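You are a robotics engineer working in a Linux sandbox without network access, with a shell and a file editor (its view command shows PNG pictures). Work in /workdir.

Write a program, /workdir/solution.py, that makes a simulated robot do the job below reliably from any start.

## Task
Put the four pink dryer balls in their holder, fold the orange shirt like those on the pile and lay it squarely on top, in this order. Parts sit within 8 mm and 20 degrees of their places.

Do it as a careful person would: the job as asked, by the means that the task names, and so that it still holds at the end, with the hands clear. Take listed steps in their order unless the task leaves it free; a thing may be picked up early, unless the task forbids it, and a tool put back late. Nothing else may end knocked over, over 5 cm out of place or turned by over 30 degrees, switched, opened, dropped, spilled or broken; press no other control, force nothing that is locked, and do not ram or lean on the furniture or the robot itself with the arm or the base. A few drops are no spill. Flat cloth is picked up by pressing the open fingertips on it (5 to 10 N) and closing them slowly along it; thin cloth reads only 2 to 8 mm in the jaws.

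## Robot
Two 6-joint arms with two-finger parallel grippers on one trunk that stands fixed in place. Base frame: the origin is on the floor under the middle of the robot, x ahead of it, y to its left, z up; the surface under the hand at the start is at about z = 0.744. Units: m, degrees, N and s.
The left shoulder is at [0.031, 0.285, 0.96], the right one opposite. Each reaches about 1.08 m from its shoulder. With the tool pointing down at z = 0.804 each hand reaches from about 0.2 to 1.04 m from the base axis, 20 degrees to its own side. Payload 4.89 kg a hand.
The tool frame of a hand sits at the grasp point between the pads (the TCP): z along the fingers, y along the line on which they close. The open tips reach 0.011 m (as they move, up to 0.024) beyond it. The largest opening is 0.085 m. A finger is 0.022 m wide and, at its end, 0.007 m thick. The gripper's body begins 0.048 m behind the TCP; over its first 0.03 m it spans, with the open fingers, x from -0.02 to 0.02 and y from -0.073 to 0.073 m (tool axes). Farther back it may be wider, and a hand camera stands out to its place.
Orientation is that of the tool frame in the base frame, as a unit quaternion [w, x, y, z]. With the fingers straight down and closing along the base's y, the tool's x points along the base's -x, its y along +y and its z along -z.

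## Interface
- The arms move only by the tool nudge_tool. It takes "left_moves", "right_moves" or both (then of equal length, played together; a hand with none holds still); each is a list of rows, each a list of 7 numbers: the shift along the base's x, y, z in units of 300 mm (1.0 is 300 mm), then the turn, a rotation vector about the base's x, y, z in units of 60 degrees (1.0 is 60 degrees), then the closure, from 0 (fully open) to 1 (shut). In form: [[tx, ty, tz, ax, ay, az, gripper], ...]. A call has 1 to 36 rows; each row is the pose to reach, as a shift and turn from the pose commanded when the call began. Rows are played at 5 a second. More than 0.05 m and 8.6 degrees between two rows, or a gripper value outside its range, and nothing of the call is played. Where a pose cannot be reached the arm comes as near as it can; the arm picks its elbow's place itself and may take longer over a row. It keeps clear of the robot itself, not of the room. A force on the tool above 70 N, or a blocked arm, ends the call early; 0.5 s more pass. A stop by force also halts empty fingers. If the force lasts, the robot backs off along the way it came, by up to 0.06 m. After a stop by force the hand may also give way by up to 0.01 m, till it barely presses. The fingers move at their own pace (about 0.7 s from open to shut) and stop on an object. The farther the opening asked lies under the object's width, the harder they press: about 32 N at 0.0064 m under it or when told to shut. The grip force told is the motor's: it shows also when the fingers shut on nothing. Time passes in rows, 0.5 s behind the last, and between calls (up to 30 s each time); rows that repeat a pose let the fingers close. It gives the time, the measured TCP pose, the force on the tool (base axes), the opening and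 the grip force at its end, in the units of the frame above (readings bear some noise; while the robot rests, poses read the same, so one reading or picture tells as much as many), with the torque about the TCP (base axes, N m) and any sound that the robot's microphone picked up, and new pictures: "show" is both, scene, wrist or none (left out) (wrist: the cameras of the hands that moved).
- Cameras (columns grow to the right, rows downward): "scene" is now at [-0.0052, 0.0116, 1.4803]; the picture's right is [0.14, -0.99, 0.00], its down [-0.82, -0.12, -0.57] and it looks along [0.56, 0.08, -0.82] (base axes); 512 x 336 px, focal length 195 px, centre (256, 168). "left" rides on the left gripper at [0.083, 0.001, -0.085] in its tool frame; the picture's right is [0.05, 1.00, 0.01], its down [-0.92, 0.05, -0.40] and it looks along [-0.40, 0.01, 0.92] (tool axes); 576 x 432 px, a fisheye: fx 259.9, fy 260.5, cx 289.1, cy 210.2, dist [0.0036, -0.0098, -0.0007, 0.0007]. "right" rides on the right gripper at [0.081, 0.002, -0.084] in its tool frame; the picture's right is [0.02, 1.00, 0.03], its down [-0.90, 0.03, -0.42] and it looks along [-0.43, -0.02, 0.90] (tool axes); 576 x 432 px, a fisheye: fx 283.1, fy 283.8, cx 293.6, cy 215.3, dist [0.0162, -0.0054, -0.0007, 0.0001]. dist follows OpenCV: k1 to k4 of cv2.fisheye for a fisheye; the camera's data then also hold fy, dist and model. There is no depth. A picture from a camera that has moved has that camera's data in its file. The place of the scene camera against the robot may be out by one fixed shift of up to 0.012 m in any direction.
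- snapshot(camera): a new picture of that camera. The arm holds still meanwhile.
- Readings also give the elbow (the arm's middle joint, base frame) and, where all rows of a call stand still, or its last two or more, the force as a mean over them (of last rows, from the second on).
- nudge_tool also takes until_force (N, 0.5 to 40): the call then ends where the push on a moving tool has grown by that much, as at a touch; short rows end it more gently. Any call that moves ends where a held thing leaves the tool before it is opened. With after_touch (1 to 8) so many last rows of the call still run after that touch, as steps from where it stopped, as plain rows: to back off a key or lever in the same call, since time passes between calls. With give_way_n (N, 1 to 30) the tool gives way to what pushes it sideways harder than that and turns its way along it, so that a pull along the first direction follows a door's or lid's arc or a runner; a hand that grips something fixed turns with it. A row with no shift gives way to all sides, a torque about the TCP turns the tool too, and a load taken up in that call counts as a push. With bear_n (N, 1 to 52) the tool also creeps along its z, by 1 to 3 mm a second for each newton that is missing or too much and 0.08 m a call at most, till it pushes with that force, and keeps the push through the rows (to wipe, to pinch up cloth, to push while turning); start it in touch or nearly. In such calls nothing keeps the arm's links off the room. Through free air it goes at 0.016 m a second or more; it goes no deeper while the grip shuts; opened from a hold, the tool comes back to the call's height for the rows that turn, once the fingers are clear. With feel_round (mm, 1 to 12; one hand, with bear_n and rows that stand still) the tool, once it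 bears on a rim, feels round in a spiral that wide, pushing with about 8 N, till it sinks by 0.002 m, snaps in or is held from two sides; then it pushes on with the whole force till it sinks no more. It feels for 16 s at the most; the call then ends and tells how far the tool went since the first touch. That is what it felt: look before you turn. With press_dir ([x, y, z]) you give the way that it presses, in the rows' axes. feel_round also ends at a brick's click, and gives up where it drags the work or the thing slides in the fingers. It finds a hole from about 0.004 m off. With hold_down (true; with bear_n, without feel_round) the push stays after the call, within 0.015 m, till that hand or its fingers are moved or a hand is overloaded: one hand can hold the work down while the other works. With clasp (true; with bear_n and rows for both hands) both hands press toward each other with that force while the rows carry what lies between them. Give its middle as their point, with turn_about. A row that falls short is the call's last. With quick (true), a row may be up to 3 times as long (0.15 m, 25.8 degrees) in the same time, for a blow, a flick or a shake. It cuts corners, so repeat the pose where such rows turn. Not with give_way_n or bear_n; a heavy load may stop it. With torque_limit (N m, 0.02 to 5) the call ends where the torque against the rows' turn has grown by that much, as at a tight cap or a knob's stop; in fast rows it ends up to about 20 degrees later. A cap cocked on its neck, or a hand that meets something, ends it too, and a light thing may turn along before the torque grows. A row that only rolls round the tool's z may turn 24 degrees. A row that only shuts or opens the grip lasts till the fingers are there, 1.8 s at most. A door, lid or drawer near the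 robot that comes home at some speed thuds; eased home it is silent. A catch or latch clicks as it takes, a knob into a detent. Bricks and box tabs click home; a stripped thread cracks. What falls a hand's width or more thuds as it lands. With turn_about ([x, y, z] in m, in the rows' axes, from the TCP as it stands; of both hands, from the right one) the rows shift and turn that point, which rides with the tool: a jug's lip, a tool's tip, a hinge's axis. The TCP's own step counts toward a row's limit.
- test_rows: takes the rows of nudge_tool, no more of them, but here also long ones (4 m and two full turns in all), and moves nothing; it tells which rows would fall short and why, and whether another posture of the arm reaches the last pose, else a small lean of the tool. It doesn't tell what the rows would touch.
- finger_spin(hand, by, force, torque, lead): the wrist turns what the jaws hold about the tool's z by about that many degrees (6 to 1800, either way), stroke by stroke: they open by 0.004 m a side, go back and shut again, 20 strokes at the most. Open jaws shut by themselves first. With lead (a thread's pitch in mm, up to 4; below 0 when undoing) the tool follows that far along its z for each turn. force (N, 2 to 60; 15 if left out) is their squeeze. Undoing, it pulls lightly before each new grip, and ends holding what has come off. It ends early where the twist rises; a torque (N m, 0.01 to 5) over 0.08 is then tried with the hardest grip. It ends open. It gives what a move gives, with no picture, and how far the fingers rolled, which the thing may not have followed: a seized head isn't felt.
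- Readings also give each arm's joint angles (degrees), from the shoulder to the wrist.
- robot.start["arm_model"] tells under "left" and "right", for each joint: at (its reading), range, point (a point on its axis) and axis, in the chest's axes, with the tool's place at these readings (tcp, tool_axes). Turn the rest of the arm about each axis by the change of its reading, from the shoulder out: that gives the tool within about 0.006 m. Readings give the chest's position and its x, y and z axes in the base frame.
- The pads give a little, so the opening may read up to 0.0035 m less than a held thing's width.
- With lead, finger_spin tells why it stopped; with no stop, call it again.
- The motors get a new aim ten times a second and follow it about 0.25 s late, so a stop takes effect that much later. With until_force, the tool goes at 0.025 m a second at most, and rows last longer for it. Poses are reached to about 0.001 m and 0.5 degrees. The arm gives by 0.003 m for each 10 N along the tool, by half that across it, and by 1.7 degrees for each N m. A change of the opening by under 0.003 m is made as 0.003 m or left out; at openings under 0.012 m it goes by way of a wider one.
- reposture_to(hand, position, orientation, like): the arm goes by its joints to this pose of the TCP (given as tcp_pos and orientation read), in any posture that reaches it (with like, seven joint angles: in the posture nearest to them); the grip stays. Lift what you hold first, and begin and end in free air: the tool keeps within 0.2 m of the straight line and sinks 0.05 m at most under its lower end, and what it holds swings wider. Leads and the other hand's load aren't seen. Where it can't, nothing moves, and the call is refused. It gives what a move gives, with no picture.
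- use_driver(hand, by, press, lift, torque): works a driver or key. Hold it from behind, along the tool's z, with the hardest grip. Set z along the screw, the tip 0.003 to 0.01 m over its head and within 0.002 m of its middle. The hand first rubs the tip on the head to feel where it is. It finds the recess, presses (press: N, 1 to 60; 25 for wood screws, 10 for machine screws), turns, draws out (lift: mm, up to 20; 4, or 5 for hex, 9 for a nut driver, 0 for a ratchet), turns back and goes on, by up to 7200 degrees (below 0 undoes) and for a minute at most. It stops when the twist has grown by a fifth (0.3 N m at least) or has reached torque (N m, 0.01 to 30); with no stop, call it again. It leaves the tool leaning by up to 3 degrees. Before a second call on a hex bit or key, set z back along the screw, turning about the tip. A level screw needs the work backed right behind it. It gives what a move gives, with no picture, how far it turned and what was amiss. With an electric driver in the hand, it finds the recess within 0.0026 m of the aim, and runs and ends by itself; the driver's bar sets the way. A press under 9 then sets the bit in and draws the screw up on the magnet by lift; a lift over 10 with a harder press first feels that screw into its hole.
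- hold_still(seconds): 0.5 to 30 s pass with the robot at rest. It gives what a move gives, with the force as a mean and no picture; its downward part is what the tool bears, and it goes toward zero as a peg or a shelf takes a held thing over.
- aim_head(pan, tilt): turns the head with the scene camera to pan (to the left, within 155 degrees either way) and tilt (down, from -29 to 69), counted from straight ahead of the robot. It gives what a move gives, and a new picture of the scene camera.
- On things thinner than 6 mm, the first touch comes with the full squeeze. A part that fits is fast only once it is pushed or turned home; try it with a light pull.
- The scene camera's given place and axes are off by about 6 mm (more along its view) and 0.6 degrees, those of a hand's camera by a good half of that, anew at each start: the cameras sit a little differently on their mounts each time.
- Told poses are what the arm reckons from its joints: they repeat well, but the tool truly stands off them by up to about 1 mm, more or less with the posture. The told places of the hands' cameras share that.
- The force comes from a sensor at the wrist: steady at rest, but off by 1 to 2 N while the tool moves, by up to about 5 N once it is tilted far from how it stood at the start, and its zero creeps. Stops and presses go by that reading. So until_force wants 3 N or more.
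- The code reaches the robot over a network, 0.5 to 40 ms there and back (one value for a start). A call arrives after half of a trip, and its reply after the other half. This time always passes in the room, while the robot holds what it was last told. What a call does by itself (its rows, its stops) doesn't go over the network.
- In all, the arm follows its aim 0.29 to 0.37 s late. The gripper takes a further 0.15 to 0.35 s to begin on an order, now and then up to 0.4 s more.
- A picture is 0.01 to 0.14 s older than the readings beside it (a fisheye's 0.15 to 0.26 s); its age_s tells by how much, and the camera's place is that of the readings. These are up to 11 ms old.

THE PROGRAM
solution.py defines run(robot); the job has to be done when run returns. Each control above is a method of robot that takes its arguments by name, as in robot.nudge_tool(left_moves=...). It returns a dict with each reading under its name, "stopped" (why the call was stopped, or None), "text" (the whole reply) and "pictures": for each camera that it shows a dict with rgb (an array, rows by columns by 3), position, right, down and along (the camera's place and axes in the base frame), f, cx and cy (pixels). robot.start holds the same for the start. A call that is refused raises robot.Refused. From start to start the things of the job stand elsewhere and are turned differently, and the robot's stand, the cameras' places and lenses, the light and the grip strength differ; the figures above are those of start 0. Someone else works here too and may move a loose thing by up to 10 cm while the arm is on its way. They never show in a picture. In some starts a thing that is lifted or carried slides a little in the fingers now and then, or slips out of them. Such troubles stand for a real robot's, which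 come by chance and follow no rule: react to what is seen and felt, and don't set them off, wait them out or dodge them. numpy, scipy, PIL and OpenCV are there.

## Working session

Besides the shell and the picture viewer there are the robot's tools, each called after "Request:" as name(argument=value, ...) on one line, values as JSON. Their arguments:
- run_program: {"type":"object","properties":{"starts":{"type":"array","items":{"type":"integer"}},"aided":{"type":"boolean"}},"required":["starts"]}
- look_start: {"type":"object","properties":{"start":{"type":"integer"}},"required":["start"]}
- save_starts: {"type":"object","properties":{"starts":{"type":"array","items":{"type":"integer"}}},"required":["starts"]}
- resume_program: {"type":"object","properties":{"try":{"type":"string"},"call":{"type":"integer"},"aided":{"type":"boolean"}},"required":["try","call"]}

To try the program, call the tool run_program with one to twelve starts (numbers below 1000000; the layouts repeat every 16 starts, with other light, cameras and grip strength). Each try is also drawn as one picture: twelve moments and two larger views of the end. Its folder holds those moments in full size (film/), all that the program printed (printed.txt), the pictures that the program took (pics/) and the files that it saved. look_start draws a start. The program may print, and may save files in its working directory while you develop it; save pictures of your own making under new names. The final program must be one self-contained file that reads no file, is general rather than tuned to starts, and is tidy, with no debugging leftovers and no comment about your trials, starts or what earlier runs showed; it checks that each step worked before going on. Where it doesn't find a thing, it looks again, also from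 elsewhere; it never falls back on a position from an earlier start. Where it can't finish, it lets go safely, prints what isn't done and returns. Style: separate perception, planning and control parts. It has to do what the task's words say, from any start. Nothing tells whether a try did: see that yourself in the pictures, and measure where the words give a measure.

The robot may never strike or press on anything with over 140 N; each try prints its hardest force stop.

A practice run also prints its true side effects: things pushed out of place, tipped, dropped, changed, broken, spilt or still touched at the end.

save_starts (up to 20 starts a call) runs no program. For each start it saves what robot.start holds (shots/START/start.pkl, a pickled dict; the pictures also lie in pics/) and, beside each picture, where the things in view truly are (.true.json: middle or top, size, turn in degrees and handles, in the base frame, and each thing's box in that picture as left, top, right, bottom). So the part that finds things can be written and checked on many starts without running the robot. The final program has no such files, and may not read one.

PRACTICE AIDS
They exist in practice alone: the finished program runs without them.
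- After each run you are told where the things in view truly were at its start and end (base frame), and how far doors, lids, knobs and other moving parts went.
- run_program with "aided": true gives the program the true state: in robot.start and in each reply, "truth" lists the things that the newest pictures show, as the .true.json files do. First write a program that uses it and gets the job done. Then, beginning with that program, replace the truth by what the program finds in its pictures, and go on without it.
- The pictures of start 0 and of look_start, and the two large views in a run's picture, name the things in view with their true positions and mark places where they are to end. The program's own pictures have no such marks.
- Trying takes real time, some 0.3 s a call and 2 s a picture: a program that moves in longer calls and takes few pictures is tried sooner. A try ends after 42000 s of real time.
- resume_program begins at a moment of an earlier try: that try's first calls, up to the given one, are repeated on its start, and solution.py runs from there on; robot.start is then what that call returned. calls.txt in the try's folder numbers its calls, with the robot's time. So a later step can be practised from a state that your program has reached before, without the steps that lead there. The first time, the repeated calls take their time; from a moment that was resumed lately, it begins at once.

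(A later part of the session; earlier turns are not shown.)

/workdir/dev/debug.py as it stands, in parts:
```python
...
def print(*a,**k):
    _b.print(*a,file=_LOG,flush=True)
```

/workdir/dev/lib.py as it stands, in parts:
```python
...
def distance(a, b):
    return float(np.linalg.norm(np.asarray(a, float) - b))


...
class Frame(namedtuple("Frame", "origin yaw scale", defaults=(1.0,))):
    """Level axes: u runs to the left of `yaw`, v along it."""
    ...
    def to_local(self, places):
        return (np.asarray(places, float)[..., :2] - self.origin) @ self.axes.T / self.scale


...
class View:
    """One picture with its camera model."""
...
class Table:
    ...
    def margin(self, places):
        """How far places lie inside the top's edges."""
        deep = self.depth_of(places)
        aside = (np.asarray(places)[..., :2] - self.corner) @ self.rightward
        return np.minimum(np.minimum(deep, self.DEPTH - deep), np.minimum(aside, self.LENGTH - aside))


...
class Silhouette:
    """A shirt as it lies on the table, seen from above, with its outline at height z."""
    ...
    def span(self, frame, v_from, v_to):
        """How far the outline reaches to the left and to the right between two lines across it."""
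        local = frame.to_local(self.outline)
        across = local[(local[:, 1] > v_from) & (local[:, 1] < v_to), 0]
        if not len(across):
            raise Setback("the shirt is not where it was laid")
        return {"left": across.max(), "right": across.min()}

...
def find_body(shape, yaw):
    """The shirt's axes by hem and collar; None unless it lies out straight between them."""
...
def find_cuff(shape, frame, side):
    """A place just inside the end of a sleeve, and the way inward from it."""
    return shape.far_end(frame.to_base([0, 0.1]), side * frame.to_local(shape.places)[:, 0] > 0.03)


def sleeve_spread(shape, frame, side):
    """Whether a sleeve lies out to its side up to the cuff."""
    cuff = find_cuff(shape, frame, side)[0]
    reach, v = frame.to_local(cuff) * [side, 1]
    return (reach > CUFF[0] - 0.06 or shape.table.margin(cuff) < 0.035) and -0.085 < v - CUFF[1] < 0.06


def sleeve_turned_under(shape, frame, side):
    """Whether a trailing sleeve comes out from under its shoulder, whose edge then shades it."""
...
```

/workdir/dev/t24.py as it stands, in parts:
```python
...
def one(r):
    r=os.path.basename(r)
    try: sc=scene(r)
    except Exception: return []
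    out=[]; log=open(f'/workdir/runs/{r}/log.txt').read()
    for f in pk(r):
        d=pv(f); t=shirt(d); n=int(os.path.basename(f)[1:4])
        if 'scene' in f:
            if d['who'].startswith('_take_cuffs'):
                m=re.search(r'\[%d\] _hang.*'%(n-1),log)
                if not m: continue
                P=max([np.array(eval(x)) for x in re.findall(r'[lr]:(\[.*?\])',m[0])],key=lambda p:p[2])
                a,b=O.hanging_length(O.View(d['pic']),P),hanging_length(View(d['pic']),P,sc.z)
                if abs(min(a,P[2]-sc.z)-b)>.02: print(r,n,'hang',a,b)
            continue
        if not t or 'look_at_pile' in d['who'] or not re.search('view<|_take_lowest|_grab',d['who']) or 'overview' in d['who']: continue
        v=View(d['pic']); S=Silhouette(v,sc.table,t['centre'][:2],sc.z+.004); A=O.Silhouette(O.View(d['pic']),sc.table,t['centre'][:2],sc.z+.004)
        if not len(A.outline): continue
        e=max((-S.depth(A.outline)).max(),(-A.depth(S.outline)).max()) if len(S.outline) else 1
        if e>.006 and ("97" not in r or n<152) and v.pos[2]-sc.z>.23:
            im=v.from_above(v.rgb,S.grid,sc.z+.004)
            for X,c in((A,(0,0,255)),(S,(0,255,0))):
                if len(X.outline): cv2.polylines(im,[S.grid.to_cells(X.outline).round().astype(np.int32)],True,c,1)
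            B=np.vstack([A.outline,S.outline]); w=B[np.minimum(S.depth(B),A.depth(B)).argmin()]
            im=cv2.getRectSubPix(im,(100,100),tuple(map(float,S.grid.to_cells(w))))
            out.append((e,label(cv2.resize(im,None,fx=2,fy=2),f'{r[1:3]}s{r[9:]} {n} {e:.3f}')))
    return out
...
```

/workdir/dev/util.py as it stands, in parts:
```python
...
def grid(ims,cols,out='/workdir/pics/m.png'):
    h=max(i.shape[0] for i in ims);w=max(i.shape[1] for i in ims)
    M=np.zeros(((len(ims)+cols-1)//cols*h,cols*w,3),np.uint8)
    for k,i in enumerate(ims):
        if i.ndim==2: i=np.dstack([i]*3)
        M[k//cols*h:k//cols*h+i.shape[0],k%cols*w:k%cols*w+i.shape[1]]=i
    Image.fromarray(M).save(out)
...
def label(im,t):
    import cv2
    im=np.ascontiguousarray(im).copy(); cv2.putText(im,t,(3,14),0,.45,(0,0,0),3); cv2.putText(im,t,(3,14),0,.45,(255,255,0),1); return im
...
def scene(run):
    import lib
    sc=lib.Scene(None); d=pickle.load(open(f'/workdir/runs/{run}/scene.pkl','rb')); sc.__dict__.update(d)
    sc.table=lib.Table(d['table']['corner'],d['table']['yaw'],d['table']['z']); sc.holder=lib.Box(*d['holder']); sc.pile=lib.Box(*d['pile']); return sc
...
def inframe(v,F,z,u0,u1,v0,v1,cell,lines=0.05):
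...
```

```bash
cd /workdir/runs; awk '/BALLS DONE/{f=1} f' 039_start177/log.txt | cut -c1-190 | grep -v "^\[.*\(pinch\|release\|_hang\)" | head -120
```

```text
BALLS DONE 78
[79] view<look_at_pile<fold_and_stack rows=8q dt=2.4 t=98.4 real=111 l:[0.42,0.58,1.037] F[-0.3,0.8,0.2] g85.1 r:[0.298,-0.79,0.973] F[-0.2,-0.5,0.5] g85.1 
   > rectangle ((0.274,-0.743),(0.166,0.170),27.957)
   > find_top_shirt ((0.274,-0.743),(0.170,0.166),-62.043)
   > plan_fold_frame ((0.752,-0.215),-0.500,1.000)
[81] view<_find_shirt<run rows=11q dt=3.7 t=102.1 real=115 cpu=0.7 l:[0.42,0.58,1.036] F[-0.7,0.5,-0.6] g85.1 r:[0.71,-0.173,1.071] F[-0.3,0.3,0.2] g85.1 
[83] _grab_heap<_take_body_with<_take_body rows=12q dt=3.4 t=105.5 real=118 l:[0.724,-0.177,0.915] F[-0.6,1.2,0.2] g85.1 r:[0.419,-0.58,1.036] F[0.1,0.1,0.5] g85.1 
[85] _grab_heap<_take_body_with<_take_body rows=7 dt=3.8 t=109.3 real=203 l:[0.727,-0.179,0.786] F[0.1,-0.5,2.6] g9.9 
[86] face<_take_cuffs<_lay_by_cuffs rows=aim_head dt=1.1 t=110.4 real=255 
   > hanging_length 0.416
[89] _take_lowest_point<_take_cuffs<_lay_by_cuffs rows=15q dt=3.8 t=117.3 real=468 l:[0.808,0.048,0.831] F[-0.7,0.2,0.3] g9.1 
[91] _take_lowest_point<_take_cuffs<_lay_by_cuffs rows=6q dt=1.9 t=121.3 real=511 l:[0.637,-0.246,0.921] F[-0.7,1.3,0.1] g85.1 
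   > hanging_length 0.712
[96] _take_lowest_point<_take_cuffs<_lay_by_cuffs rows=11q dt=2.9 t=132.8 real=728 l:[0.759,0.003,1.282] F[-1.4,-0.4,-0.7] g2.9 
[97] _take_lowest_point<_take_cuffs<_lay_by_cuffs rows=5q dt=1.9 t=134.7 real=770 r:[0.584,-0.312,0.921] F[0.4,-0.2,0.5] g85.1 
   > plan_cuff_frame ((0.568,-0.221),-24.500,1.000)
[100] _lay_by_cuffs<run<fold_and_stack rows=11q dt=4.5 t=144.0 real=1013 cpu=0.6 l:[0.871,-0.019,1.073] F[-1.8,-0.5,-0.8] g2.9 r:[0.621,-0.586,1.07] F[-0.1,0.8,-0.3] g4.5 
[101] _lay_by_cuffs<run<fold_and_stack rows=17 dt=3.4 t=147.4 real=1122 l:[0.894,0.032,1.074] F[-2.0,-1.9,-0.3] g2.9 r:[0.597,-0.638,1.07] F[1.1,1.0,0.4] g4.5 STOP stopped in row 15 (left ha
     TEXT stopped in row 15 (left hand): the force on the tool changed by as much as was asked; the commanded pose now lies on the row's line, as far along as the tool got
[102] _lay_by_cuffs<run<fold_and_stack rows=15 dt=4.6 t=152.0 real=1272 l:[0.717,0.105,0.772] F[-0.6,-0.5,0.1] g2.9 r:[0.419,-0.549,0.774] F[1.3,0.5,0.4] g4.5 
[104] view<silhouette<_lay_by_cuffs rows=11q dt=2.9 t=156.4 real=1323 l:[0.421,0.58,1.035] F[-0.7,-0.1,-0.3] g85.1 r:[0.653,-0.261,1.052] F[0.3,0.2,0.3] g85.1 
Beginning again with the shirt: the hem does not lie free.
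[106] put_down<fold_and_stack<fold_and_stack rows=8 dt=2.4 t=158.8 real=1326 l:[0.42,0.58,1.135] F[-0.7,0.7,-0.4] g85.1 
[107] put_down<fold_and_stack<fold_and_stack rows=8 dt=2.3 t=161.1 real=1328 r:[0.653,-0.262,1.152] F[0.1,0.1,0.2] g85.1 
   > plan_fold_frame ((0.752,-0.215),-0.500,1.000)
[108] view<_find_shirt<run rows=4q dt=2.0 t=163.1 real=1330 cpu=0.5 l:[0.42,0.58,1.036] F[-0.8,0.5,0.4] g85.1 r:[0.645,-0.239,1.072] F[0.1,0.4,0.7] g85.1 
[111] face<_take_cuffs<_lay_by_cuffs rows=aim_head dt=1.1 t=175.1 real=1514 
   > hanging_length 0.464
[114] _take_lowest_point<_take_cuffs<_lay_by_cuffs rows=16q dt=3.9 t=181.9 real=1665 l:[0.808,0.048,0.829] F[-0.7,-0.1,0.7] g4.5 
[116] _take_lowest_point<_take_cuffs<_lay_by_cuffs rows=6q dt=2.0 t=186.1 real=1703 l:[0.637,-0.246,0.921] F[0.0,0.1,-0.6] g84.8 
   > hanging_length 0.712
[121] _take_lowest_point<_take_cuffs<_lay_by_cuffs rows=11q dt=2.9 t=197.2 real=1949 l:[0.759,0.002,1.281] F[-1.4,-0.8,-1.4] g5.1 
[122] _take_lowest_point<_take_cuffs<_lay_by_cuffs rows=5q dt=2.6 t=199.8 real=2022 r:[0.585,-0.313,0.922] F[-0.1,0.5,0.4] g85.1 
   > plan_cuff_frame ((0.568,-0.221),-24.500,1.000)
[125] _lay_by_cuffs<run<fold_and_stack rows=11q dt=4.3 t=210.0 real=2336 cpu=0.6 l:[0.87,-0.018,1.073] F[-1.0,-0.9,-1.1] g5.1 r:[0.621,-0.586,1.072] F[0.0,1.0,-0.6] g4.5 
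[126] _lay_by_cuffs<run<fold_and_stack rows=17 dt=2.8 t=212.8 real=2421 l:[0.888,0.019,1.073] F[-1.8,-1.5,-1.7] g5.1 r:[0.604,-0.624,1.072] F[0.6,2.0,0.2] g4.5 STOP stopped in row 11 (left h
     TEXT stopped in row 11 (left hand): the force on the tool changed by as much as was asked; the commanded pose now lies on the row's line, as far along as the tool got
[127] _lay_by_cuffs<run<fold_and_stack rows=15 dt=4.6 t=217.4 real=2570 l:[0.71,0.09,0.772] F[-0.1,-0.3,-1.0] g5.1 r:[0.425,-0.535,0.772] F[1.1,1.1,1.0] g4.5 
[129] view<silhouette<_lay_by_cuffs rows=11q dt=2.9 t=221.8 real=2621 l:[0.42,0.579,1.036] F[0.0,-0.1,-1.0] g85.1 r:[0.653,-0.261,1.051] F[0.0,0.9,0.4] g84.8 
[132] _lay_by_hem<run<fold_and_stack rows=21q dt=4.9 t=232.8 real=2789 l:[0.423,-0.108,1.25] F[-1.0,0.5,-1.2] g3.2 r:[0.421,-0.317,1.25] F[0.5,0.8,0.1] g3.2 
[133] _lay_by_hem<run<fold_and_stack rows=22 dt=5.1 t=237.9 real=2893 l:[0.925,-0.108,0.765] F[-2.3,-2.1,1.6] g3.2 r:[0.936,-0.322,0.764] F[-0.3,0.3,3.5] g3.2 
[135] view<silhouette<_flat_shirt rows=14q dt=3.5 t=248.7 real=3042 l:[0.42,0.579,1.036] F[-0.8,0.0,-0.5] g85.1 r:[0.694,-0.209,1.111] F[0.2,0.3,0.3] g85.1 
   > find_body ((0.754,-0.210),-2.993,0.984)
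   > sleeve_turned_under False
[138] _swing_out<_spread_sleeves<run rows=12 dt=3.1 t=260.8 real=3293 r:[0.7,-0.565,0.764] F[0.4,-0.2,2.0] g4.8 
[140] view<silhouette<_flat_shirt rows=9q dt=2.5 t=265.8 real=3337 l:[0.42,0.579,1.036] F[-0.7,0.3,-0.5] g85.1 r:[0.716,-0.203,1.111] F[-0.5,0.1,-0.2] g84.8 
   > find_body ((0.755,-0.209),-2.975,0.988)
   > span {left:0.252 right:-0.388}
Beginning again with the shirt: the sleeves do not lie spread.
[142] put_down<fold_and_stack<fold_and_stack rows=8 dt=2.5 t=268.3 real=3340 l:[0.42,0.579,1.136] F[-1.4,0.0,-0.7] g85.1 
[143] put_down<fold_and_stack<fold_and_stack rows=8 dt=2.3 t=270.6 real=3341 r:[0.716,-0.204,1.211] F[0.3,0.4,0.3] g84.8 
   > plan_fold_frame ((0.752,-0.215),-0.500,1.000)
[144] view<_find_shirt<run rows=4q dt=2.0 t=272.6 real=3343 cpu=0.6 l:[0.42,0.579,1.036] F[-0.4,0.3,-0.4] g85.1 r:[0.741,-0.227,1.07] F[0.1,0.3,0.1] g84.8 
[147] _lay_by_hem<run<fold_and_stack rows=23q dt=5.3 t=284.4 real=3506 l:[0.423,-0.112,1.25] F[-1.3,0.1,-0.1] g4.0 r:[0.421,-0.314,1.25] F[0.3,0.6,0.2] g3.2 
[148] _lay_by_hem<run<fold_and_stack rows=22 dt=5.1 t=289.5 real=3611 l:[0.925,-0.111,0.765] F[-2.9,-1.7,1.0] g4.0 r:[0.936,-0.318,0.764] F[-0.4,0.5,1.9] g3.2 
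[150] view<silhouette<_flat_shirt rows=14q dt=3.5 t=295.8 real=3665 l:[0.42,0.578,1.036] F[-1.0,0.5,-0.1] g85.1 r:[0.694,-0.209,1.111] F[0.0,0.4,0.3] g85.1 
   > find_body ((0.756,-0.214),-0.320,0.986)
   > sleeve_turned_under False
[153] _swing_out<_spread_sleeves<run rows=12 dt=3.1 t=308.1 real=3882 r:[0.718,-0.571,0.764] F[0.1,0.4,2.3] g5.1 
[155] view<silhouette<_flat_shirt rows=9q dt=2.5 t=313.3 real=3910 l:[0.42,0.579,1.036] F[-0.1,0.3,-0.4] g85.1 r:[0.717,-0.208,1.11] F[0.0,0.2,0.1] g85.1 
   > find_body ((0.753,-0.214),0.280,0.982)
   > span {left:0.254 right:-0.392}
Beginning again with the shirt: the sleeves do not lie spread.
[157] put_down<fold_and_stack<fold_and_stack rows=8 dt=2.4 t=315.7 real=3912 l:[0.42,0.578,1.136] F[-0.4,0.4,-1.4] g85.1 
[158] put_down<fold_and_stack<fold_and_stack rows=8 dt=2.3 t=318.0 real=3914 r:[0.718,-0.208,1.211] F[0.0,0.4,-0.1] g85.1 
   > plan_fold_frame ((0.752,-0.215),-0.500,1.000)
[159] view<_find_shirt<run rows=4q dt=2.1 t=320.1 real=3916 cpu=0.5 l:[0.42,0.579,1.036] F[-0.5,-0.1,0.3] g85.1 r:[0.74,-0.233,1.071] F[0.2,0.4,0.5] g85.1 
[162] face<_take_cuffs<_lay_by_cuffs rows=aim_head dt=1.0 t=331.4 real=4015 
   > hanging_length 0.484
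[165] _take_lowest_point<_take_cuffs<_lay_by_cuffs rows=16q dt=3.9 t=338.5 real=4096 l:[0.808,0.047,0.83] F[0.0,0.0,-0.4] g4.0 
[167] _take_lowest_point<_take_cuffs<_lay_by_cuffs rows=6q dt=2.0 t=342.0 real=4113 l:[0.637,-0.247,0.921] F[-0.7,1.0,-0.9] g84.8 
   > hanging_length 0.796
[172] _take_lowest_point<_take_cuffs<_lay_by_cuffs rows=11q dt=2.9 t=353.7 real=4265 l:[0.759,0.002,1.282] F[-1.9,-1.6,-1.2] g4.0 
[173] _take_lowest_point<_take_cuffs<_lay_by_cuffs rows=5q dt=1.8 t=355.5 real=4292 r:[0.584,-0.312,0.921] F[-0.1,0.4,0.7] g85.1 
   > plan_cuff_frame ((0.568,-0.221),-24.500,1.000)
[176] _lay_by_cuffs<run<fold_and_stack rows=10q dt=3.5 t=364.1 real=4442 cpu=0.7 l:[0.87,-0.021,1.072] F[-1.1,-1.0,-1.3] g4.0 r:[0.62,-0.588,1.07] F[0.1,1.0,0.0] g4.8 
[177] _lay_by_cuffs<run<fold_and_stack rows=17 dt=4.4 t=368.5 real=4524 l:[0.903,0.05,1.072] F[-2.8,-3.0,-1.8] g4.0 r:[0.588,-0.659,1.07] F[0.8,3.1,0.3] g4.8 STOP stopped in row 17 (left han
     TEXT stopped in row 17 (left hand): the force on the tool changed by as much as was asked; the commanded pose now lies on the row's line, as far along as the tool got
[178] _lay_by_cuffs<run<fold_and_stack rows=15 dt=3.7 t=372.2 real=4597 l:[0.726,0.124,0.774] F[-1.8,-1.3,-1.4] g4.0 r:[0.41,-0.567,0.773] F[0.7,1.1,0.4] g4.8 
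[180] view<silhouette<_lay_by_cuffs rows=10q dt=2.7 t=376.4 real=4648 l:[0.42,0.58,1.037] F[-0.7,0.1,-1.2] g85.1 r:[0.653,-0.261,1.052] F[-0.1,0.4,0.3] g85.1 
Beginning again with the shirt: the hem does not lie free.
[182] put_down<fold_and_stack<fold_and_stack rows=8 dt=2.4 t=378.8 real=4650 l:[0.42,0.58,1.137] F[-0.2,0.7,-0.7] g85.1 
[183] put_down<fold_and_stack<fold_and_stack rows=8 dt=2.3 t=381.1 real=4652 r:[0.653,-0.261,1.151] F[0.1,0.3,-0.1] g85.1 
   > plan_fold_frame ((0.752,-0.215),-0.500,1.000)
[184] view<_find_shirt<run rows=4q dt=2.1 t=383.2 real=4654 cpu=0.6 l:[0.42,0.58,1.037] F[-0.7,0.2,-0.7] g85.1 r:[0.59,-0.261,1.072] F[0.1,0.8,0.8] g85.1 
[187] face<_take_cuffs<_lay_by_cuffs rows=aim_head dt=1.0 t=395.8 real=4818 
   > hanging_length 0.596
[190] _take_lowest_point<_take_cuffs<_lay_by_cuffs rows=17q dt=4.2 t=402.9 real=4897 l:[0.808,0.048,0.831] F[-0.4,0.7,-0.7] g4.5 
[192] _take_lowest_point<_take_cuffs<_lay_by_cuffs rows=6q dt=2.0 t=406.4 real=4916 l:[0.636,-0.246,0.922] F[-0.5,0.8,-1.0] g85.1 
   > hanging_length 0.780
[197] _take_lowest_point<_take_cuffs<_lay_by_cuffs rows=11q dt=2.9 t=418.0 real=5050 l:[0.759,0.002,1.283] F[-1.9,-0.3,-0.7] g4.8 
[198] _take_lowest_point<_take_cuffs<_lay_by_cuffs rows=5q dt=2.6 t=420.6 real=5089 r:[0.585,-0.313,0.922] F[-0.6,0.4,-0.1] g85.1 
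   > plan_cuff_frame ((0.568,-0.221),-24.500,1.000)
[201] _lay_by_cuffs<run<fold_and_stack rows=10q dt=3.5 t=429.7 real=5244 cpu=0.6 l:[0.87,-0.02,1.073] F[-1.4,-1.0,-1.2] g4.8 r:[0.621,-0.587,1.071] F[0.6,0.9,0.2] g4.0 
[202] _lay_by_cuffs<run<fold_and_stack rows=17 dt=4.1 t=433.8 real=5310 l:[0.904,0.052,1.074] F[-1.8,-2.7,-1.5] g4.8 r:[0.588,-0.659,1.071] F[0.3,2.3,-0.2] g4.0 
[203] _lay_by_cuffs<run<fold_and_stack rows=15 dt=3.8 t=437.6 real=5378 l:[0.727,0.126,0.774] F[-0.9,-1.3,-0.2] g4.8 r:[0.41,-0.569,0.773] F[0.8,1.1,0.7] g4.0 
[205] view<silhouette<_lay_by_cuffs rows=10q dt=2.9 t=442.0 real=5425 l:[0.42,0.58,1.037] F[-0.8,0.5,-0.5] g84.8 r:[0.652,-0.261,1.052] F[0.1,0.5,0.2] g84.8 
```

```bash
cd /workdir/dev; cat > t41.py <<'E'
import sys; from util import *; from lib import *
ims=[]
for f in pk(sys.argv[1]):
    n=int(f.split('/v')[-1][:3])
    if n in map(int,sys.argv[2:]):
        d=pv(f); ims.append(label(d['pic']['rgb'],f"{n} {d['who']}"))
grid(ims,3)
E
ls /workdir/runs/039_start177/*.pkl | sed 's/.*\/v//' | tr '\n' ' '; python3 t41.py 039_start177 105 130 136 141 156 181 206 98 123
```

```text
/workdir/runs/039_start177/scene.pkl 002_scene.pkl 003_left.pkl 004_right.pkl 005_scene.pkl 007_scene.pkl 008_left.pkl 009_right.pkl 014_right.pkl 016_right.pkl 021_right.pkl 023_right.pkl 028_right.pkl 030_right.pkl 032_right.pkl 037_right.pkl 039_right.pkl 044_right.pkl 046_right.pkl 048_right.pkl 053_right.pkl 055_right.pkl 060_right.pkl 062_right.pkl 064_right.pkl 069_right.pkl 071_right.pkl 076_right.pkl 078_right.pkl 080_right.pkl 082_right.pkl 084_left.pkl 086_scene.pkl 088_scene.pkl 092_left.pkl 095_scene.pkl 098_right.pkl 105_right.pkl 109_right.pkl 111_scene.pkl 113_scene.pkl 117_left.pkl 120_scene.pkl 123_right.pkl 130_right.pkl 136_right.pkl 141_right.pkl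 145_right.pkl 151_right.pkl 156_right.pkl 160_right.pkl 162_scene.pkl 164_scene.pkl 168_left.pkl 171_scene.pkl 174_right.pkl 181_right.pkl 185_right.pkl 187_scene.pkl 189_scene.pkl 193_left.pkl 196_scene.pkl 199_right.pkl 206_right.pkl 
```

View /workdir/pics/m.png

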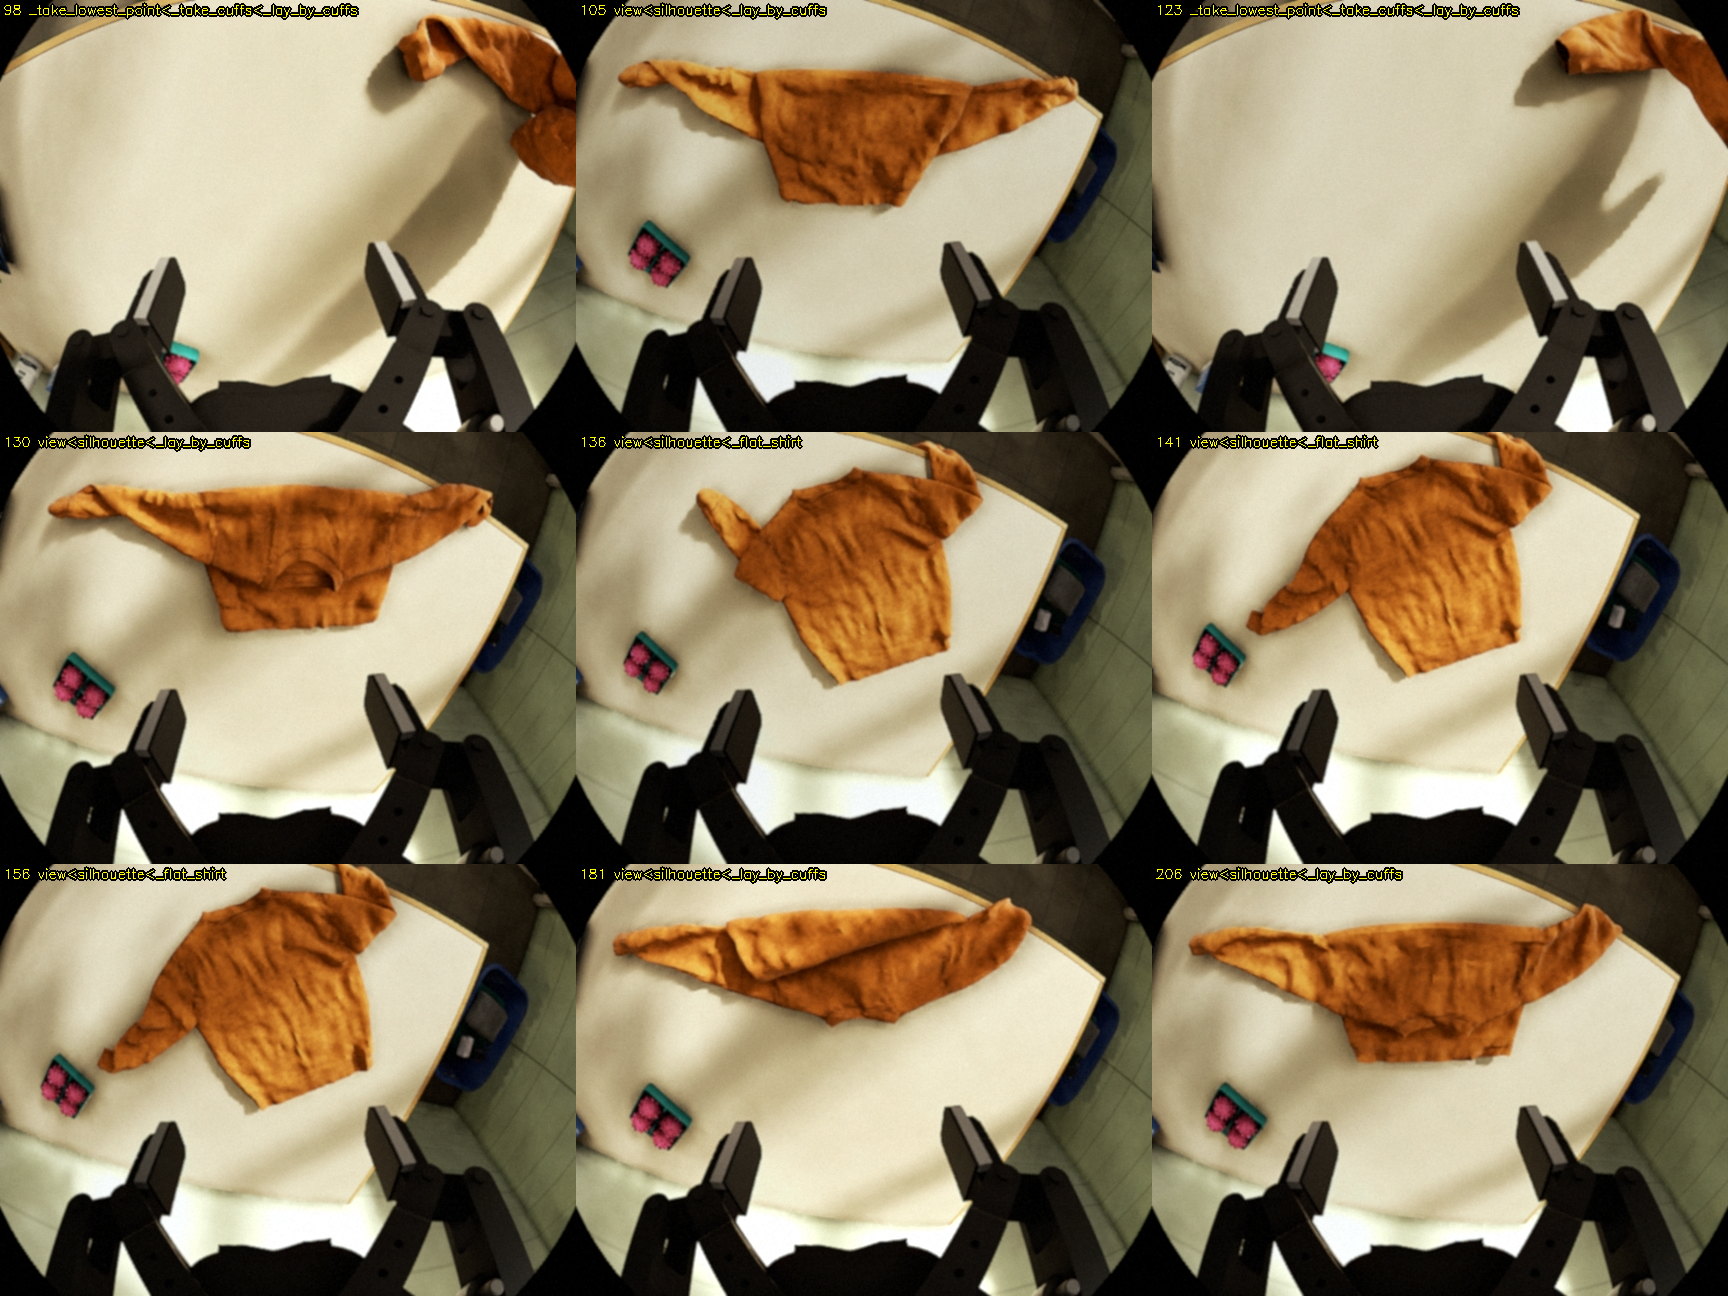

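```bash
cd /workdir/dev; cat src/12_percept_shirt.py
```

```text
# The shirt's own axes: u runs across it from its middle, v from the armpits toward the hem.
NECK_POINT = np.array([0.048, -0.177])
CUFF = np.array([0.395, -0.04])
ARMPIT = np.array([0.157, 0.0])
WAIST = np.array([0.135, 0.105])
HEM_CORNER = np.array([0.123, 0.195])
CLEAR_NECKLINE = 0.6
NEAT_WITHIN = 0.025
PILE_ROUNDING = 0.002  # how far the rounded sides of the pile bulge beyond its fitted rectangle


def cloth_mask(coloured, grid, table):
    """The cloth on the table, without the gaps of highlights and without thin lines like the wooden rim."""
    margin = table.margin(grid.places())
    mask = cv2.morphologyEx((coloured > 0.5).astype(np.uint8), cv2.MORPH_OPEN, grid.disc(0.006))
    mask = cv2.morphologyEx(mask, cv2.MORPH_CLOSE, grid.disc(0.01))
    core = cv2.morphologyEx(mask, cv2.MORPH_OPEN, grid.disc(0.016)) * (margin > 0.016)
    return mask & cv2.dilate(core, grid.disc(0.026)) & (margin > 0.003)


class Silhouette:
    """A shirt as it lies on the table, seen from above, with its outline at height z."""

    def __init__(self, view, table, centre, z, colour="orange"):
        self.view, self.table, self.z = view, table, z
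        self.grid = grid = Grid(centre, 0.55, 0.002)
        mask = cloth_mask(view.from_above(view.colour(colour), grid, z), grid, table)
        found = outlines(mask)
        self.mask = cv2.drawContours(np.zeros_like(mask), found[:1], -1, 1, -1)
        self.area = self.mask.sum() * grid.cell ** 2
        self.places = grid.places()[self.mask > 0]
        self.outline = grid.to_base(found[0][:, 0]) if found else np.zeros((0, 2))
        inside = cv2.distanceTransform(self.mask, cv2.DIST_L2, 5)
        outside = cv2.distanceTransform(1 - self.mask, cv2.DIST_L2, 5)
        self.depths = (inside - outside - (self.mask - 0.5)) * grid.cell

    def depth(self, places):
        """How far places lie inside the outline."""
        cells = self.grid.to_cells(np.atleast_2d(places))
        return map_coordinates(self.depths, [cells[..., 1], cells[..., 0]], order=1, mode="nearest")

    def outermost(self, way, inset, near=None, radius=np.inf):
        """The place farthest along `way` of those that lie `inset` inside the outline."""
        places = self.places[self.depth(self.places) >= inset]
        merit = places @ unit(way)
        if near is not None:
            merit -= 10 * np.maximum(np.linalg.norm(places - near, axis=1) - radius, 0)
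        return places[merit > merit.max() - 0.002].mean(0)

    def fit(self, edges, frame):
        """Adjust `frame` till `edges` lie on the outline; also tells the share of them that does."""
        def misses(state):
            return np.append(self.depth(Frame(state[:2], *state[2:]).to_base(edges)), 0.06 * (state[3] - 1))

        found = least_squares(misses, [*frame.origin, frame.yaw, frame.scale], loss="cauchy",
                              f_scale=0.005, x_scale=[0.01, 0.01, 4.0, 0.05])
        return Frame(found.x[:2], wrap(found.x[2]), found.x[3]), np.mean(np.abs(found.fun) < 0.01)

    def rectangle(self, yaw):
        """The rectangle that follows most of the outline, its first side roughly along `yaw`."""
        frame = Frame(self.places.mean(0), yaw + wrap(cv2.minAreaRect(self.outline.astype(np.float32))[2] - yaw, 90))
        size = np.sqrt(12) * frame.to_local(self.places).std(0)[::-1]
        found = least_squares(lambda state: box_distance(Box(state[:2], state[2:4], state[4]), self.outline),
                              [*frame.origin, *size, frame.yaw], loss="soft_l1", f_scale=0.004,
                              x_scale=[0.01, 0.01, 0.01, 0.01, 4.0]).x
        return Box(found[:2], found[2:4] + self.grid.cell, found[4])

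    def span(self, frame, v_from, v_to):
        """How far the outline reaches to the left and to the right between two lines across it."""
        local = frame.to_local(self.outline)
        across = local[(local[:, 1] > v_from) & (local[:, 1] < v_to), 0]
        if not len(across):
            raise Setback("the shirt is not where it was laid")
        return {"left": across.max(), "right": across.min()}

    def far_end(self, anchor, among=True):
        """A place just inside the end that is farthest from `anchor`, and the way inward."""
        away = np.linalg.norm(self.places - anchor, axis=1) * among
        end = self.places[away.argmax()]
        near_end = np.linalg.norm(self.places - end, axis=1) < 0.08
        tip = self.places[near_end & (away > away.max() - 0.04)].mean(0)
        inner = self.places[np.linalg.norm(self.places - tip, axis=1) < 0.07].mean(0)
        return tip, yaw_of(inner - tip)


def find_hem(shape, yaw):
    """The shirt's axes, by a hem that lies roughly toward `yaw`; None if there is no such hem."""
    edges = along(mirrored([WAIST, HEM_CORNER]), 0.01)
    guesses = []
    for index in range(0, len(shape.outline) if shape.area > 0.02 else 0, 4):
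        facing = yaw_of(left_of(shape.outline[index] - shape.outline[index - 70]))
        if abs(wrap(facing - yaw)) < 50:
            guesses.append(Frame(shape.outline[index - 35] - HEM_CORNER[1] * heading(facing), facing))
    guesses.sort(key=lambda frame: np.minimum(np.abs(shape.depth(frame.to_base(edges))), 0.025).sum())
    fits = [shape.fit(edges, frame) for frame in guesses[:3]]
    fits = [(share, frame) for frame, share in fits if share > 0.75 and 0.85 < frame.scale < 1.12]
    return max(fits, key=lambda fit: fit[0])[1] if fits else None


def hem_lies_free(shape, frame, room):
    """Whether both corners of a hem stand out of the outline, with bare table beside them."""
    if frame is None:
        return False
    corners, beside = (frame.to_base(mirrored([HEM_CORNER * scale])) for scale in ((1, 1), (1.35, 0.9)))
    return (shape.depth(corners).min() > -0.025 and shape.depth(beside).max() < -0.015
            and room(corners).min() > 0 and room(shape.places.mean(0)) > 0.05)


def find_neck(shape, frame):
    """The middle between the collar's two points; None unless both stand out of the outline."""
    us, vs = np.arange(-0.11, 0.11, 0.002), np.arange(-0.07, -0.22, -0.0005)
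    inside = shape.depth(frame.to_base(np.stack(np.meshgrid(us, vs), -1))) > 0
    top = vs[inside.cumprod(0).sum(0) - 1]
    prominence = (np.roll(top, 9) + np.roll(top, -9)) / 2 - top
    pairs = [(a, a + span) for span in range(38, 55) for a in range(9, len(us) - 9 - span)
             if abs(top[a] - top[a + span]) < 0.025 and 0.002 < top[a + span // 2] - top[[a, a + span]].mean() < 0.02]
    pair = list(max(pairs, key=lambda ends: prominence[list(ends)].min(), default=()))
    if not pair or prominence[pair].min() < 0.003:
        return None
    return frame.to_base([us[pair].mean(), top[pair].mean()])


def find_body(shape, yaw):
    """The shirt's axes by hem and collar; None unless it lies out straight between them."""
    hem = find_hem(shape, yaw)
    top = hem and find_neck(shape, hem)
    if top is None:
        return None
    bottom = hem.to_base([0, HEM_CORNER[1]])
    scale = distance(top, bottom) / (HEM_CORNER[1] - NECK_POINT[1])
    frame = Frame(bottom + scale * HEM_CORNER[1] * unit(top - bottom), yaw_of(bottom - top), scale)
    return frame if abs(wrap(frame.yaw - hem.yaw)) < 9 else None


def find_hem_corner(shape, frame, side, inset):
    return shape.outermost([side, 1] @ frame.axes, inset, frame.to_base(HEM_CORNER * [side, 1]), 0.06)


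def find_body_hold(shape, room, bearing):
    """A place on the shirt's body toward `bearing`, away from other things; None if there is none."""
    offsets = shape.places - shape.places.mean(0)
    usable = (shape.depth(shape.places) > 0.018) & (room(shape.places) > 0.07)
    merit = offsets @ heading(bearing) - 3 * np.maximum(np.linalg.norm(offsets, axis=1) - 0.13, 0)
    return shape.places[usable][merit[usable].argmax()] if usable.any() else None


def find_cuff(shape, frame, side):
    """A place just inside the end of a sleeve, and the way inward from it."""
    return shape.far_end(frame.to_base([0, 0.1]), side * frame.to_local(shape.places)[:, 0] > 0.03)


def sleeve_spread(shape, frame, side):
    """Whether a sleeve lies out to its side up to the cuff."""
    cuff = find_cuff(shape, frame, side)[0]
    reach, v = frame.to_local(cuff) * [side, 1]
    return (reach > CUFF[0] - 0.06 or shape.table.margin(cuff) < 0.035) and -0.085 < v - CUFF[1] < 0.06


def sleeve_turned_under(shape, frame, side):
    """Whether a trailing sleeve comes out from under its shoulder, whose edge then shades it."""
    us, vs = np.meshgrid(np.arange(0.085, 0.19, 0.002), np.arange(-0.16, -0.085, 0.001))
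    darkest = 0.0
    for slope in np.arange(-0.2, 0.9, 0.1):
        lines = frame.to_base(np.dstack([side * us, vs + slope * (us - 0.135)]))
        before, on, after = (shape.view.sample(shape.view.light, lines + offset * frame.axes[1], shape.table.z + 0.008)
                             for offset in (0.005, 0.0, -0.007))
        on_sleeve = ((shape.depth(lines - 0.012 * frame.axes[1]) > 0.004)
                     & (shape.depth(lines - 0.035 * frame.axes[1]) > 0))
        for shade, inside in zip(cv2.blur(0.75 * before + 0.25 * after - on, (3, 1)), on_sleeve):
            if inside.sum() >= 10:
                darkest = max(darkest, np.sort(shade[inside])[inside.sum() // 4])
    return darkest > 0.065


def find_sleeve_end(shape, frame, side):
    """A place to pinch near the outer end of a spread sleeve, short of a cuff that lies bent."""
    local = frame.to_local(shape.places[shape.table.margin(shape.places) > 0.01]) * [side, 1]
    u = local[:, 0].max() - 0.032
    end, forearm = (local[np.abs(local[:, 0] - line) < 0.003, 1] for line in (u, u - 0.04))
    play = max(np.ptp(end) / 2 - 0.022, 0)
    return frame.to_base([side * u, np.clip(forearm.mean(), end.mean() - play, end.mean() + play)])


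def collar_contrast(view, z, middle, yaw):
    """How clearly the rim of a front collar's dark U shows inside an edge that faces `yaw`."""
    light = cv2.GaussianBlur(view.light, (0, 0), 0.7)
    angles = np.radians(np.arange(-55, 56, 5))
    depths = np.array([0.034, 0.043, 0.052, 0.061])[:, None]
    arcs = np.dstack([(depths + 0.007) * np.sin(angles), -depths * np.cos(angles)])
    contrasts = []
    for place in Frame(middle, yaw).to_base(Grid((0.0, -0.017), 0.015, 0.003).places().reshape(-1, 2)):
        inside, rim, outside = np.diff(view.sample(light, Frame(place, yaw).to_base(arcs), z), axis=0)
        contrasts.append(np.percentile(rim - (inside + outside) / 2, 30))
    return max(contrasts)


def find_neckline(view, z, frame, width, depths):
    """How clearly the front neckline's thin arch shows, from 0 to 1, and its lowest point.

    That point is given in `frame`, whose origin is on the shirt's top edge; it is sought
    within `width` of the middle and between two `depths`.
    """
    cell = 0.0007
    local = np.stack(np.meshgrid(np.arange(-0.08, 0.08, cell), np.arange(0.0, 0.15, cell)), -1)
    light = cv2.GaussianBlur(view.sample(view.light, frame.to_base(local), z), (0, 0), 1.0)
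    seams = np.minimum(cv2.morphologyEx(light, cv2.MORPH_BLACKHAT, np.ones((7, 1))) / 0.05, 1)
    sought = (np.abs(local[..., 0]) < width) & (local[..., 1] > depths[0]) & (local[..., 1] < depths[1])
    scores = []
    for radius, slope in product((0.02, 0.025, 0.03, 0.036, 0.043), (-0.12, 0.0, 0.12)):
        us = np.linspace(-1, 1, 41) * min(radius, 0.03)
        arch = np.round(np.c_[us, slope * us - us ** 2 / (2 * radius)] / cell + 50).astype(np.int32)
        kernel = cv2.polylines(np.zeros((101, 101), np.float32), [arch], False, 1)
        scores.append(cv2.filter2D(seams, -1, kernel / kernel.sum())[sought])
    scores = np.max(scores, axis=0)
    return scores.max(), local[sought][scores.argmax()]


def shows_front(view, table, frame):
    """Whether the flat shirt lies with the deep side of its collar up."""
    top = Frame(frame.to_base([0, NECK_POINT[1]]), frame.yaw)
    return find_neckline(view, table.z + 0.004, top, 0.012, (0.042, 0.075))[0] > CLEAR_NECKLINE


def fold_flaw(shape, packet, pile):
    """What keeps the folded shirt from being like those on the pile; None if nothing does."""
    if np.abs(packet.size - pile.size).max() > NEAT_WITHIN:
        return "the folded shirt is not of the size of those on the pile"
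    if np.percentile(box_distance(packet, shape.outline), 99) > 0.014:
        return "something sticks out of the folded shirt"
    corners = Frame(packet.centre, packet.yaw).to_base(mirrored([(0.5, 0.5), (0.5, -0.5)]) * packet.size[::-1])
    if shape.depth(corners).min() < -0.021:
        return "the folded shirt is not square"
    top = Frame(edge_middle(packet, 1), packet.yaw + 180)
    if find_neckline(shape.view, shape.z + 0.016, top, 0.025, (0.025, 0.07))[0] < CLEAR_NECKLINE:
        return "the collar does not show in the middle on top"
    return None


def stack_flaw(shape, packet, pile, spare):
    """What keeps the shirt from lying neatly on the pile, with so much to `spare`; None if nothing does."""
    low, high = np.percentile(Frame(pile.centre, pile.yaw).to_local(shape.outline), (2, 98), axis=0)
    overhang = np.array([-low, high]) - pile.size[::-1] / 2 - PILE_ROUNDING
    if np.abs(overhang).max() > NEAT_WITHIN - spare or abs(wrap(packet.yaw - pile.yaw)) > 10:
        return "the shirt does not lie squarely on the pile"
    return fold_flaw(shape, packet, pile)


def find_top_shirt(view, table, near):
    """The pile's top shirt in a view from above, its yaw toward its collar; None if it isn't clear."""
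    shape = Silhouette(view, table, near, table.z + PILE_HEIGHT - 0.012, "green")
    if not 0.02 < shape.area < 0.05:
        return None
    box = shape.rectangle(0.0)
    turned = [Box(box.centre, np.roll(box.size, k), wrap(box.yaw + 90 * k)) for k in range(4)]
    contrasts = [collar_contrast(view, table.z + PILE_HEIGHT, edge_middle(box, 1), box.yaw) for box in turned]
    second, first = np.sort(contrasts)[-2:]
    return turned[np.argmax(contrasts)] if first > second + 0.04 else None


def hanging_length(view, hand_pos, table_z):
    """How far the shirt hangs below a hand, judged on the upright plane through that hand."""
    across = at(left_of(unit(hand_pos[:2] - view.pos[:2])), 0)
    drops, sides = np.arange(0, hand_pos[2] - table_z, 0.004), np.arange(-0.16, 0.16, 0.004)
    pixels = view.project(hand_pos - drops[:, None, None] * UP + sides[None, :, None] * across)
    mask = cv2.remap(view.colour("orange"), pixels.astype(np.float32), None, cv2.INTER_LINEAR) > 0.5
    mask = cv2.morphologyEx(mask.astype(np.uint8), cv2.MORPH_OPEN, np.ones((4, 4)))
    blobs = (drops[outline[:, 0, 1]] for outline in outlines(mask))
    return next((blob.max() for blob in blobs if blob.min() < 0.4), 0.0)
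```

```bash
cd /workdir/dev; cat > t42.py <<'E'
import sys,cv2,glob,os; from util import *; from lib import *
ims=[]
for r in sorted(glob.glob('/workdir/runs/039_*')):
    r=os.path.basename(r); sc=scene(r); k=0
    for f in pk(r):
        d=pv(f)
        if not d['who'].endswith('_flat_shirt'): continue
        n=int(f.split('/v')[-1][:3]); v=View(d['pic']); sh=Silhouette(v,sc.table,np.array([.72,-.21]),sc.z+.004); F=find_body(sh,0)
        if F is None: continue
        c,y=find_cuff(sh,F,1); G=Frame(F.origin,F.yaw)
        print(r[9:],n,'cuff',(F.to_local(c)*1000).round(),'margin %.0f'%(1000*sc.table.margin(c)),'spread',sleeve_spread(sh,F,1),'dist %.0f'%(1000*distance(F.to_local(c),(0,.1))),'span %.0f'%(1000*sh.span(F,-.12,.04)['left']),'under',sleeve_turned_under(sh,F,1))
        im,px=inframe(v,G,sc.z+.004,0,.42,-.32,.1,.0018,0)
        cv2.polylines(im,[px(G.to_local(sh.outline))],True,(0,0,255),1); cv2.circle(im,tuple(px(G.to_local(c)).tolist()),4,(0,255,0),-1)
        ims.append(label(im,f'{r[9:]} {n}'))
grid(ims,7)
E
python3 t42.py
```

```text
161 111 cuff [ 209. -141.] margin 21 spread False dist 319 span 238 under False
161 116 cuff [286. -46.] margin 24 spread True dist 321 span 317 under False
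177 136 cuff [ 213. -117.] margin 24 spread True dist 304 span 254 under True
177 141 cuff [ 212. -117.] margin 23 spread True dist 303 span 252 under True
177 151 cuff [ 214. -113.] margin 24 spread True dist 302 span 254 under True
177 156 cuff [ 215. -112.] margin 24 spread True dist 301 span 254 under True
193 111 cuff [ 181. -156.] margin 21 spread False dist 314 span 194 under False
193 116 cuff [296. -35.] margin 21 spread True dist 325 span 326 under False
209 111 cuff [ 187. -142.] margin 21 spread False dist 306 span 200 under False
209 116 cuff [297. -65.] margin 20 spread True dist 340 span 328 under False
225 111 cuff [ 194. -131.] margin 22 spread False dist 302 span 213 under False
225 116 cuff [317. -61.] margin 17 spread True dist 355 span 354 under False
225 119 cuff [307. -54.] margin 17 spread True dist 343 span 343 under False
241 111 cuff [ 206. -126.] margin 24 spread False dist 306 span 228 under False
241 116 cuff [ 279. -110.] margin 25 spread True dist 349 span 304 under False
241 119 cuff [263. -93.] margin 26 spread True dist 326 span 286 under False
257 106 cuff [ 217. -154.] margin 20 spread False dist 334 span 234 under False
257 111 cuff [302. -33.] margin 22 spread True dist 330 span 332 under False
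273 111 cuff [ 190. -136.] margin 24 spread False dist 304 span 223 under False
273 116 cuff [281. -57.] margin 22 spread True dist 322 span 314 under True
289 111 cuff [ 234. -151.] margin 20 spread False dist 343 span 247 under False
289 116 cuff [316. -31.] margin 23 spread True dist 342 span 343 under False
305 111 cuff [ 208. -167.] margin 19 spread False dist 339 span 205 under False
305 116 cuff [306. -32.] margin 22 spread True dist 333 span 335 under False
321 111 cuff [ 192. -132.] margin 24 spread False dist 302 span 221 under False
321 116 cuff [293. -65.] margin 20 spread True dist 336 span 325 under False
337 111 cuff [ 228. -112.] margin 21 spread True dist 311 span 265 under False
337 117 cuff [ 247. -102.] margin 22 spread True dist 319 span 286 under False
```

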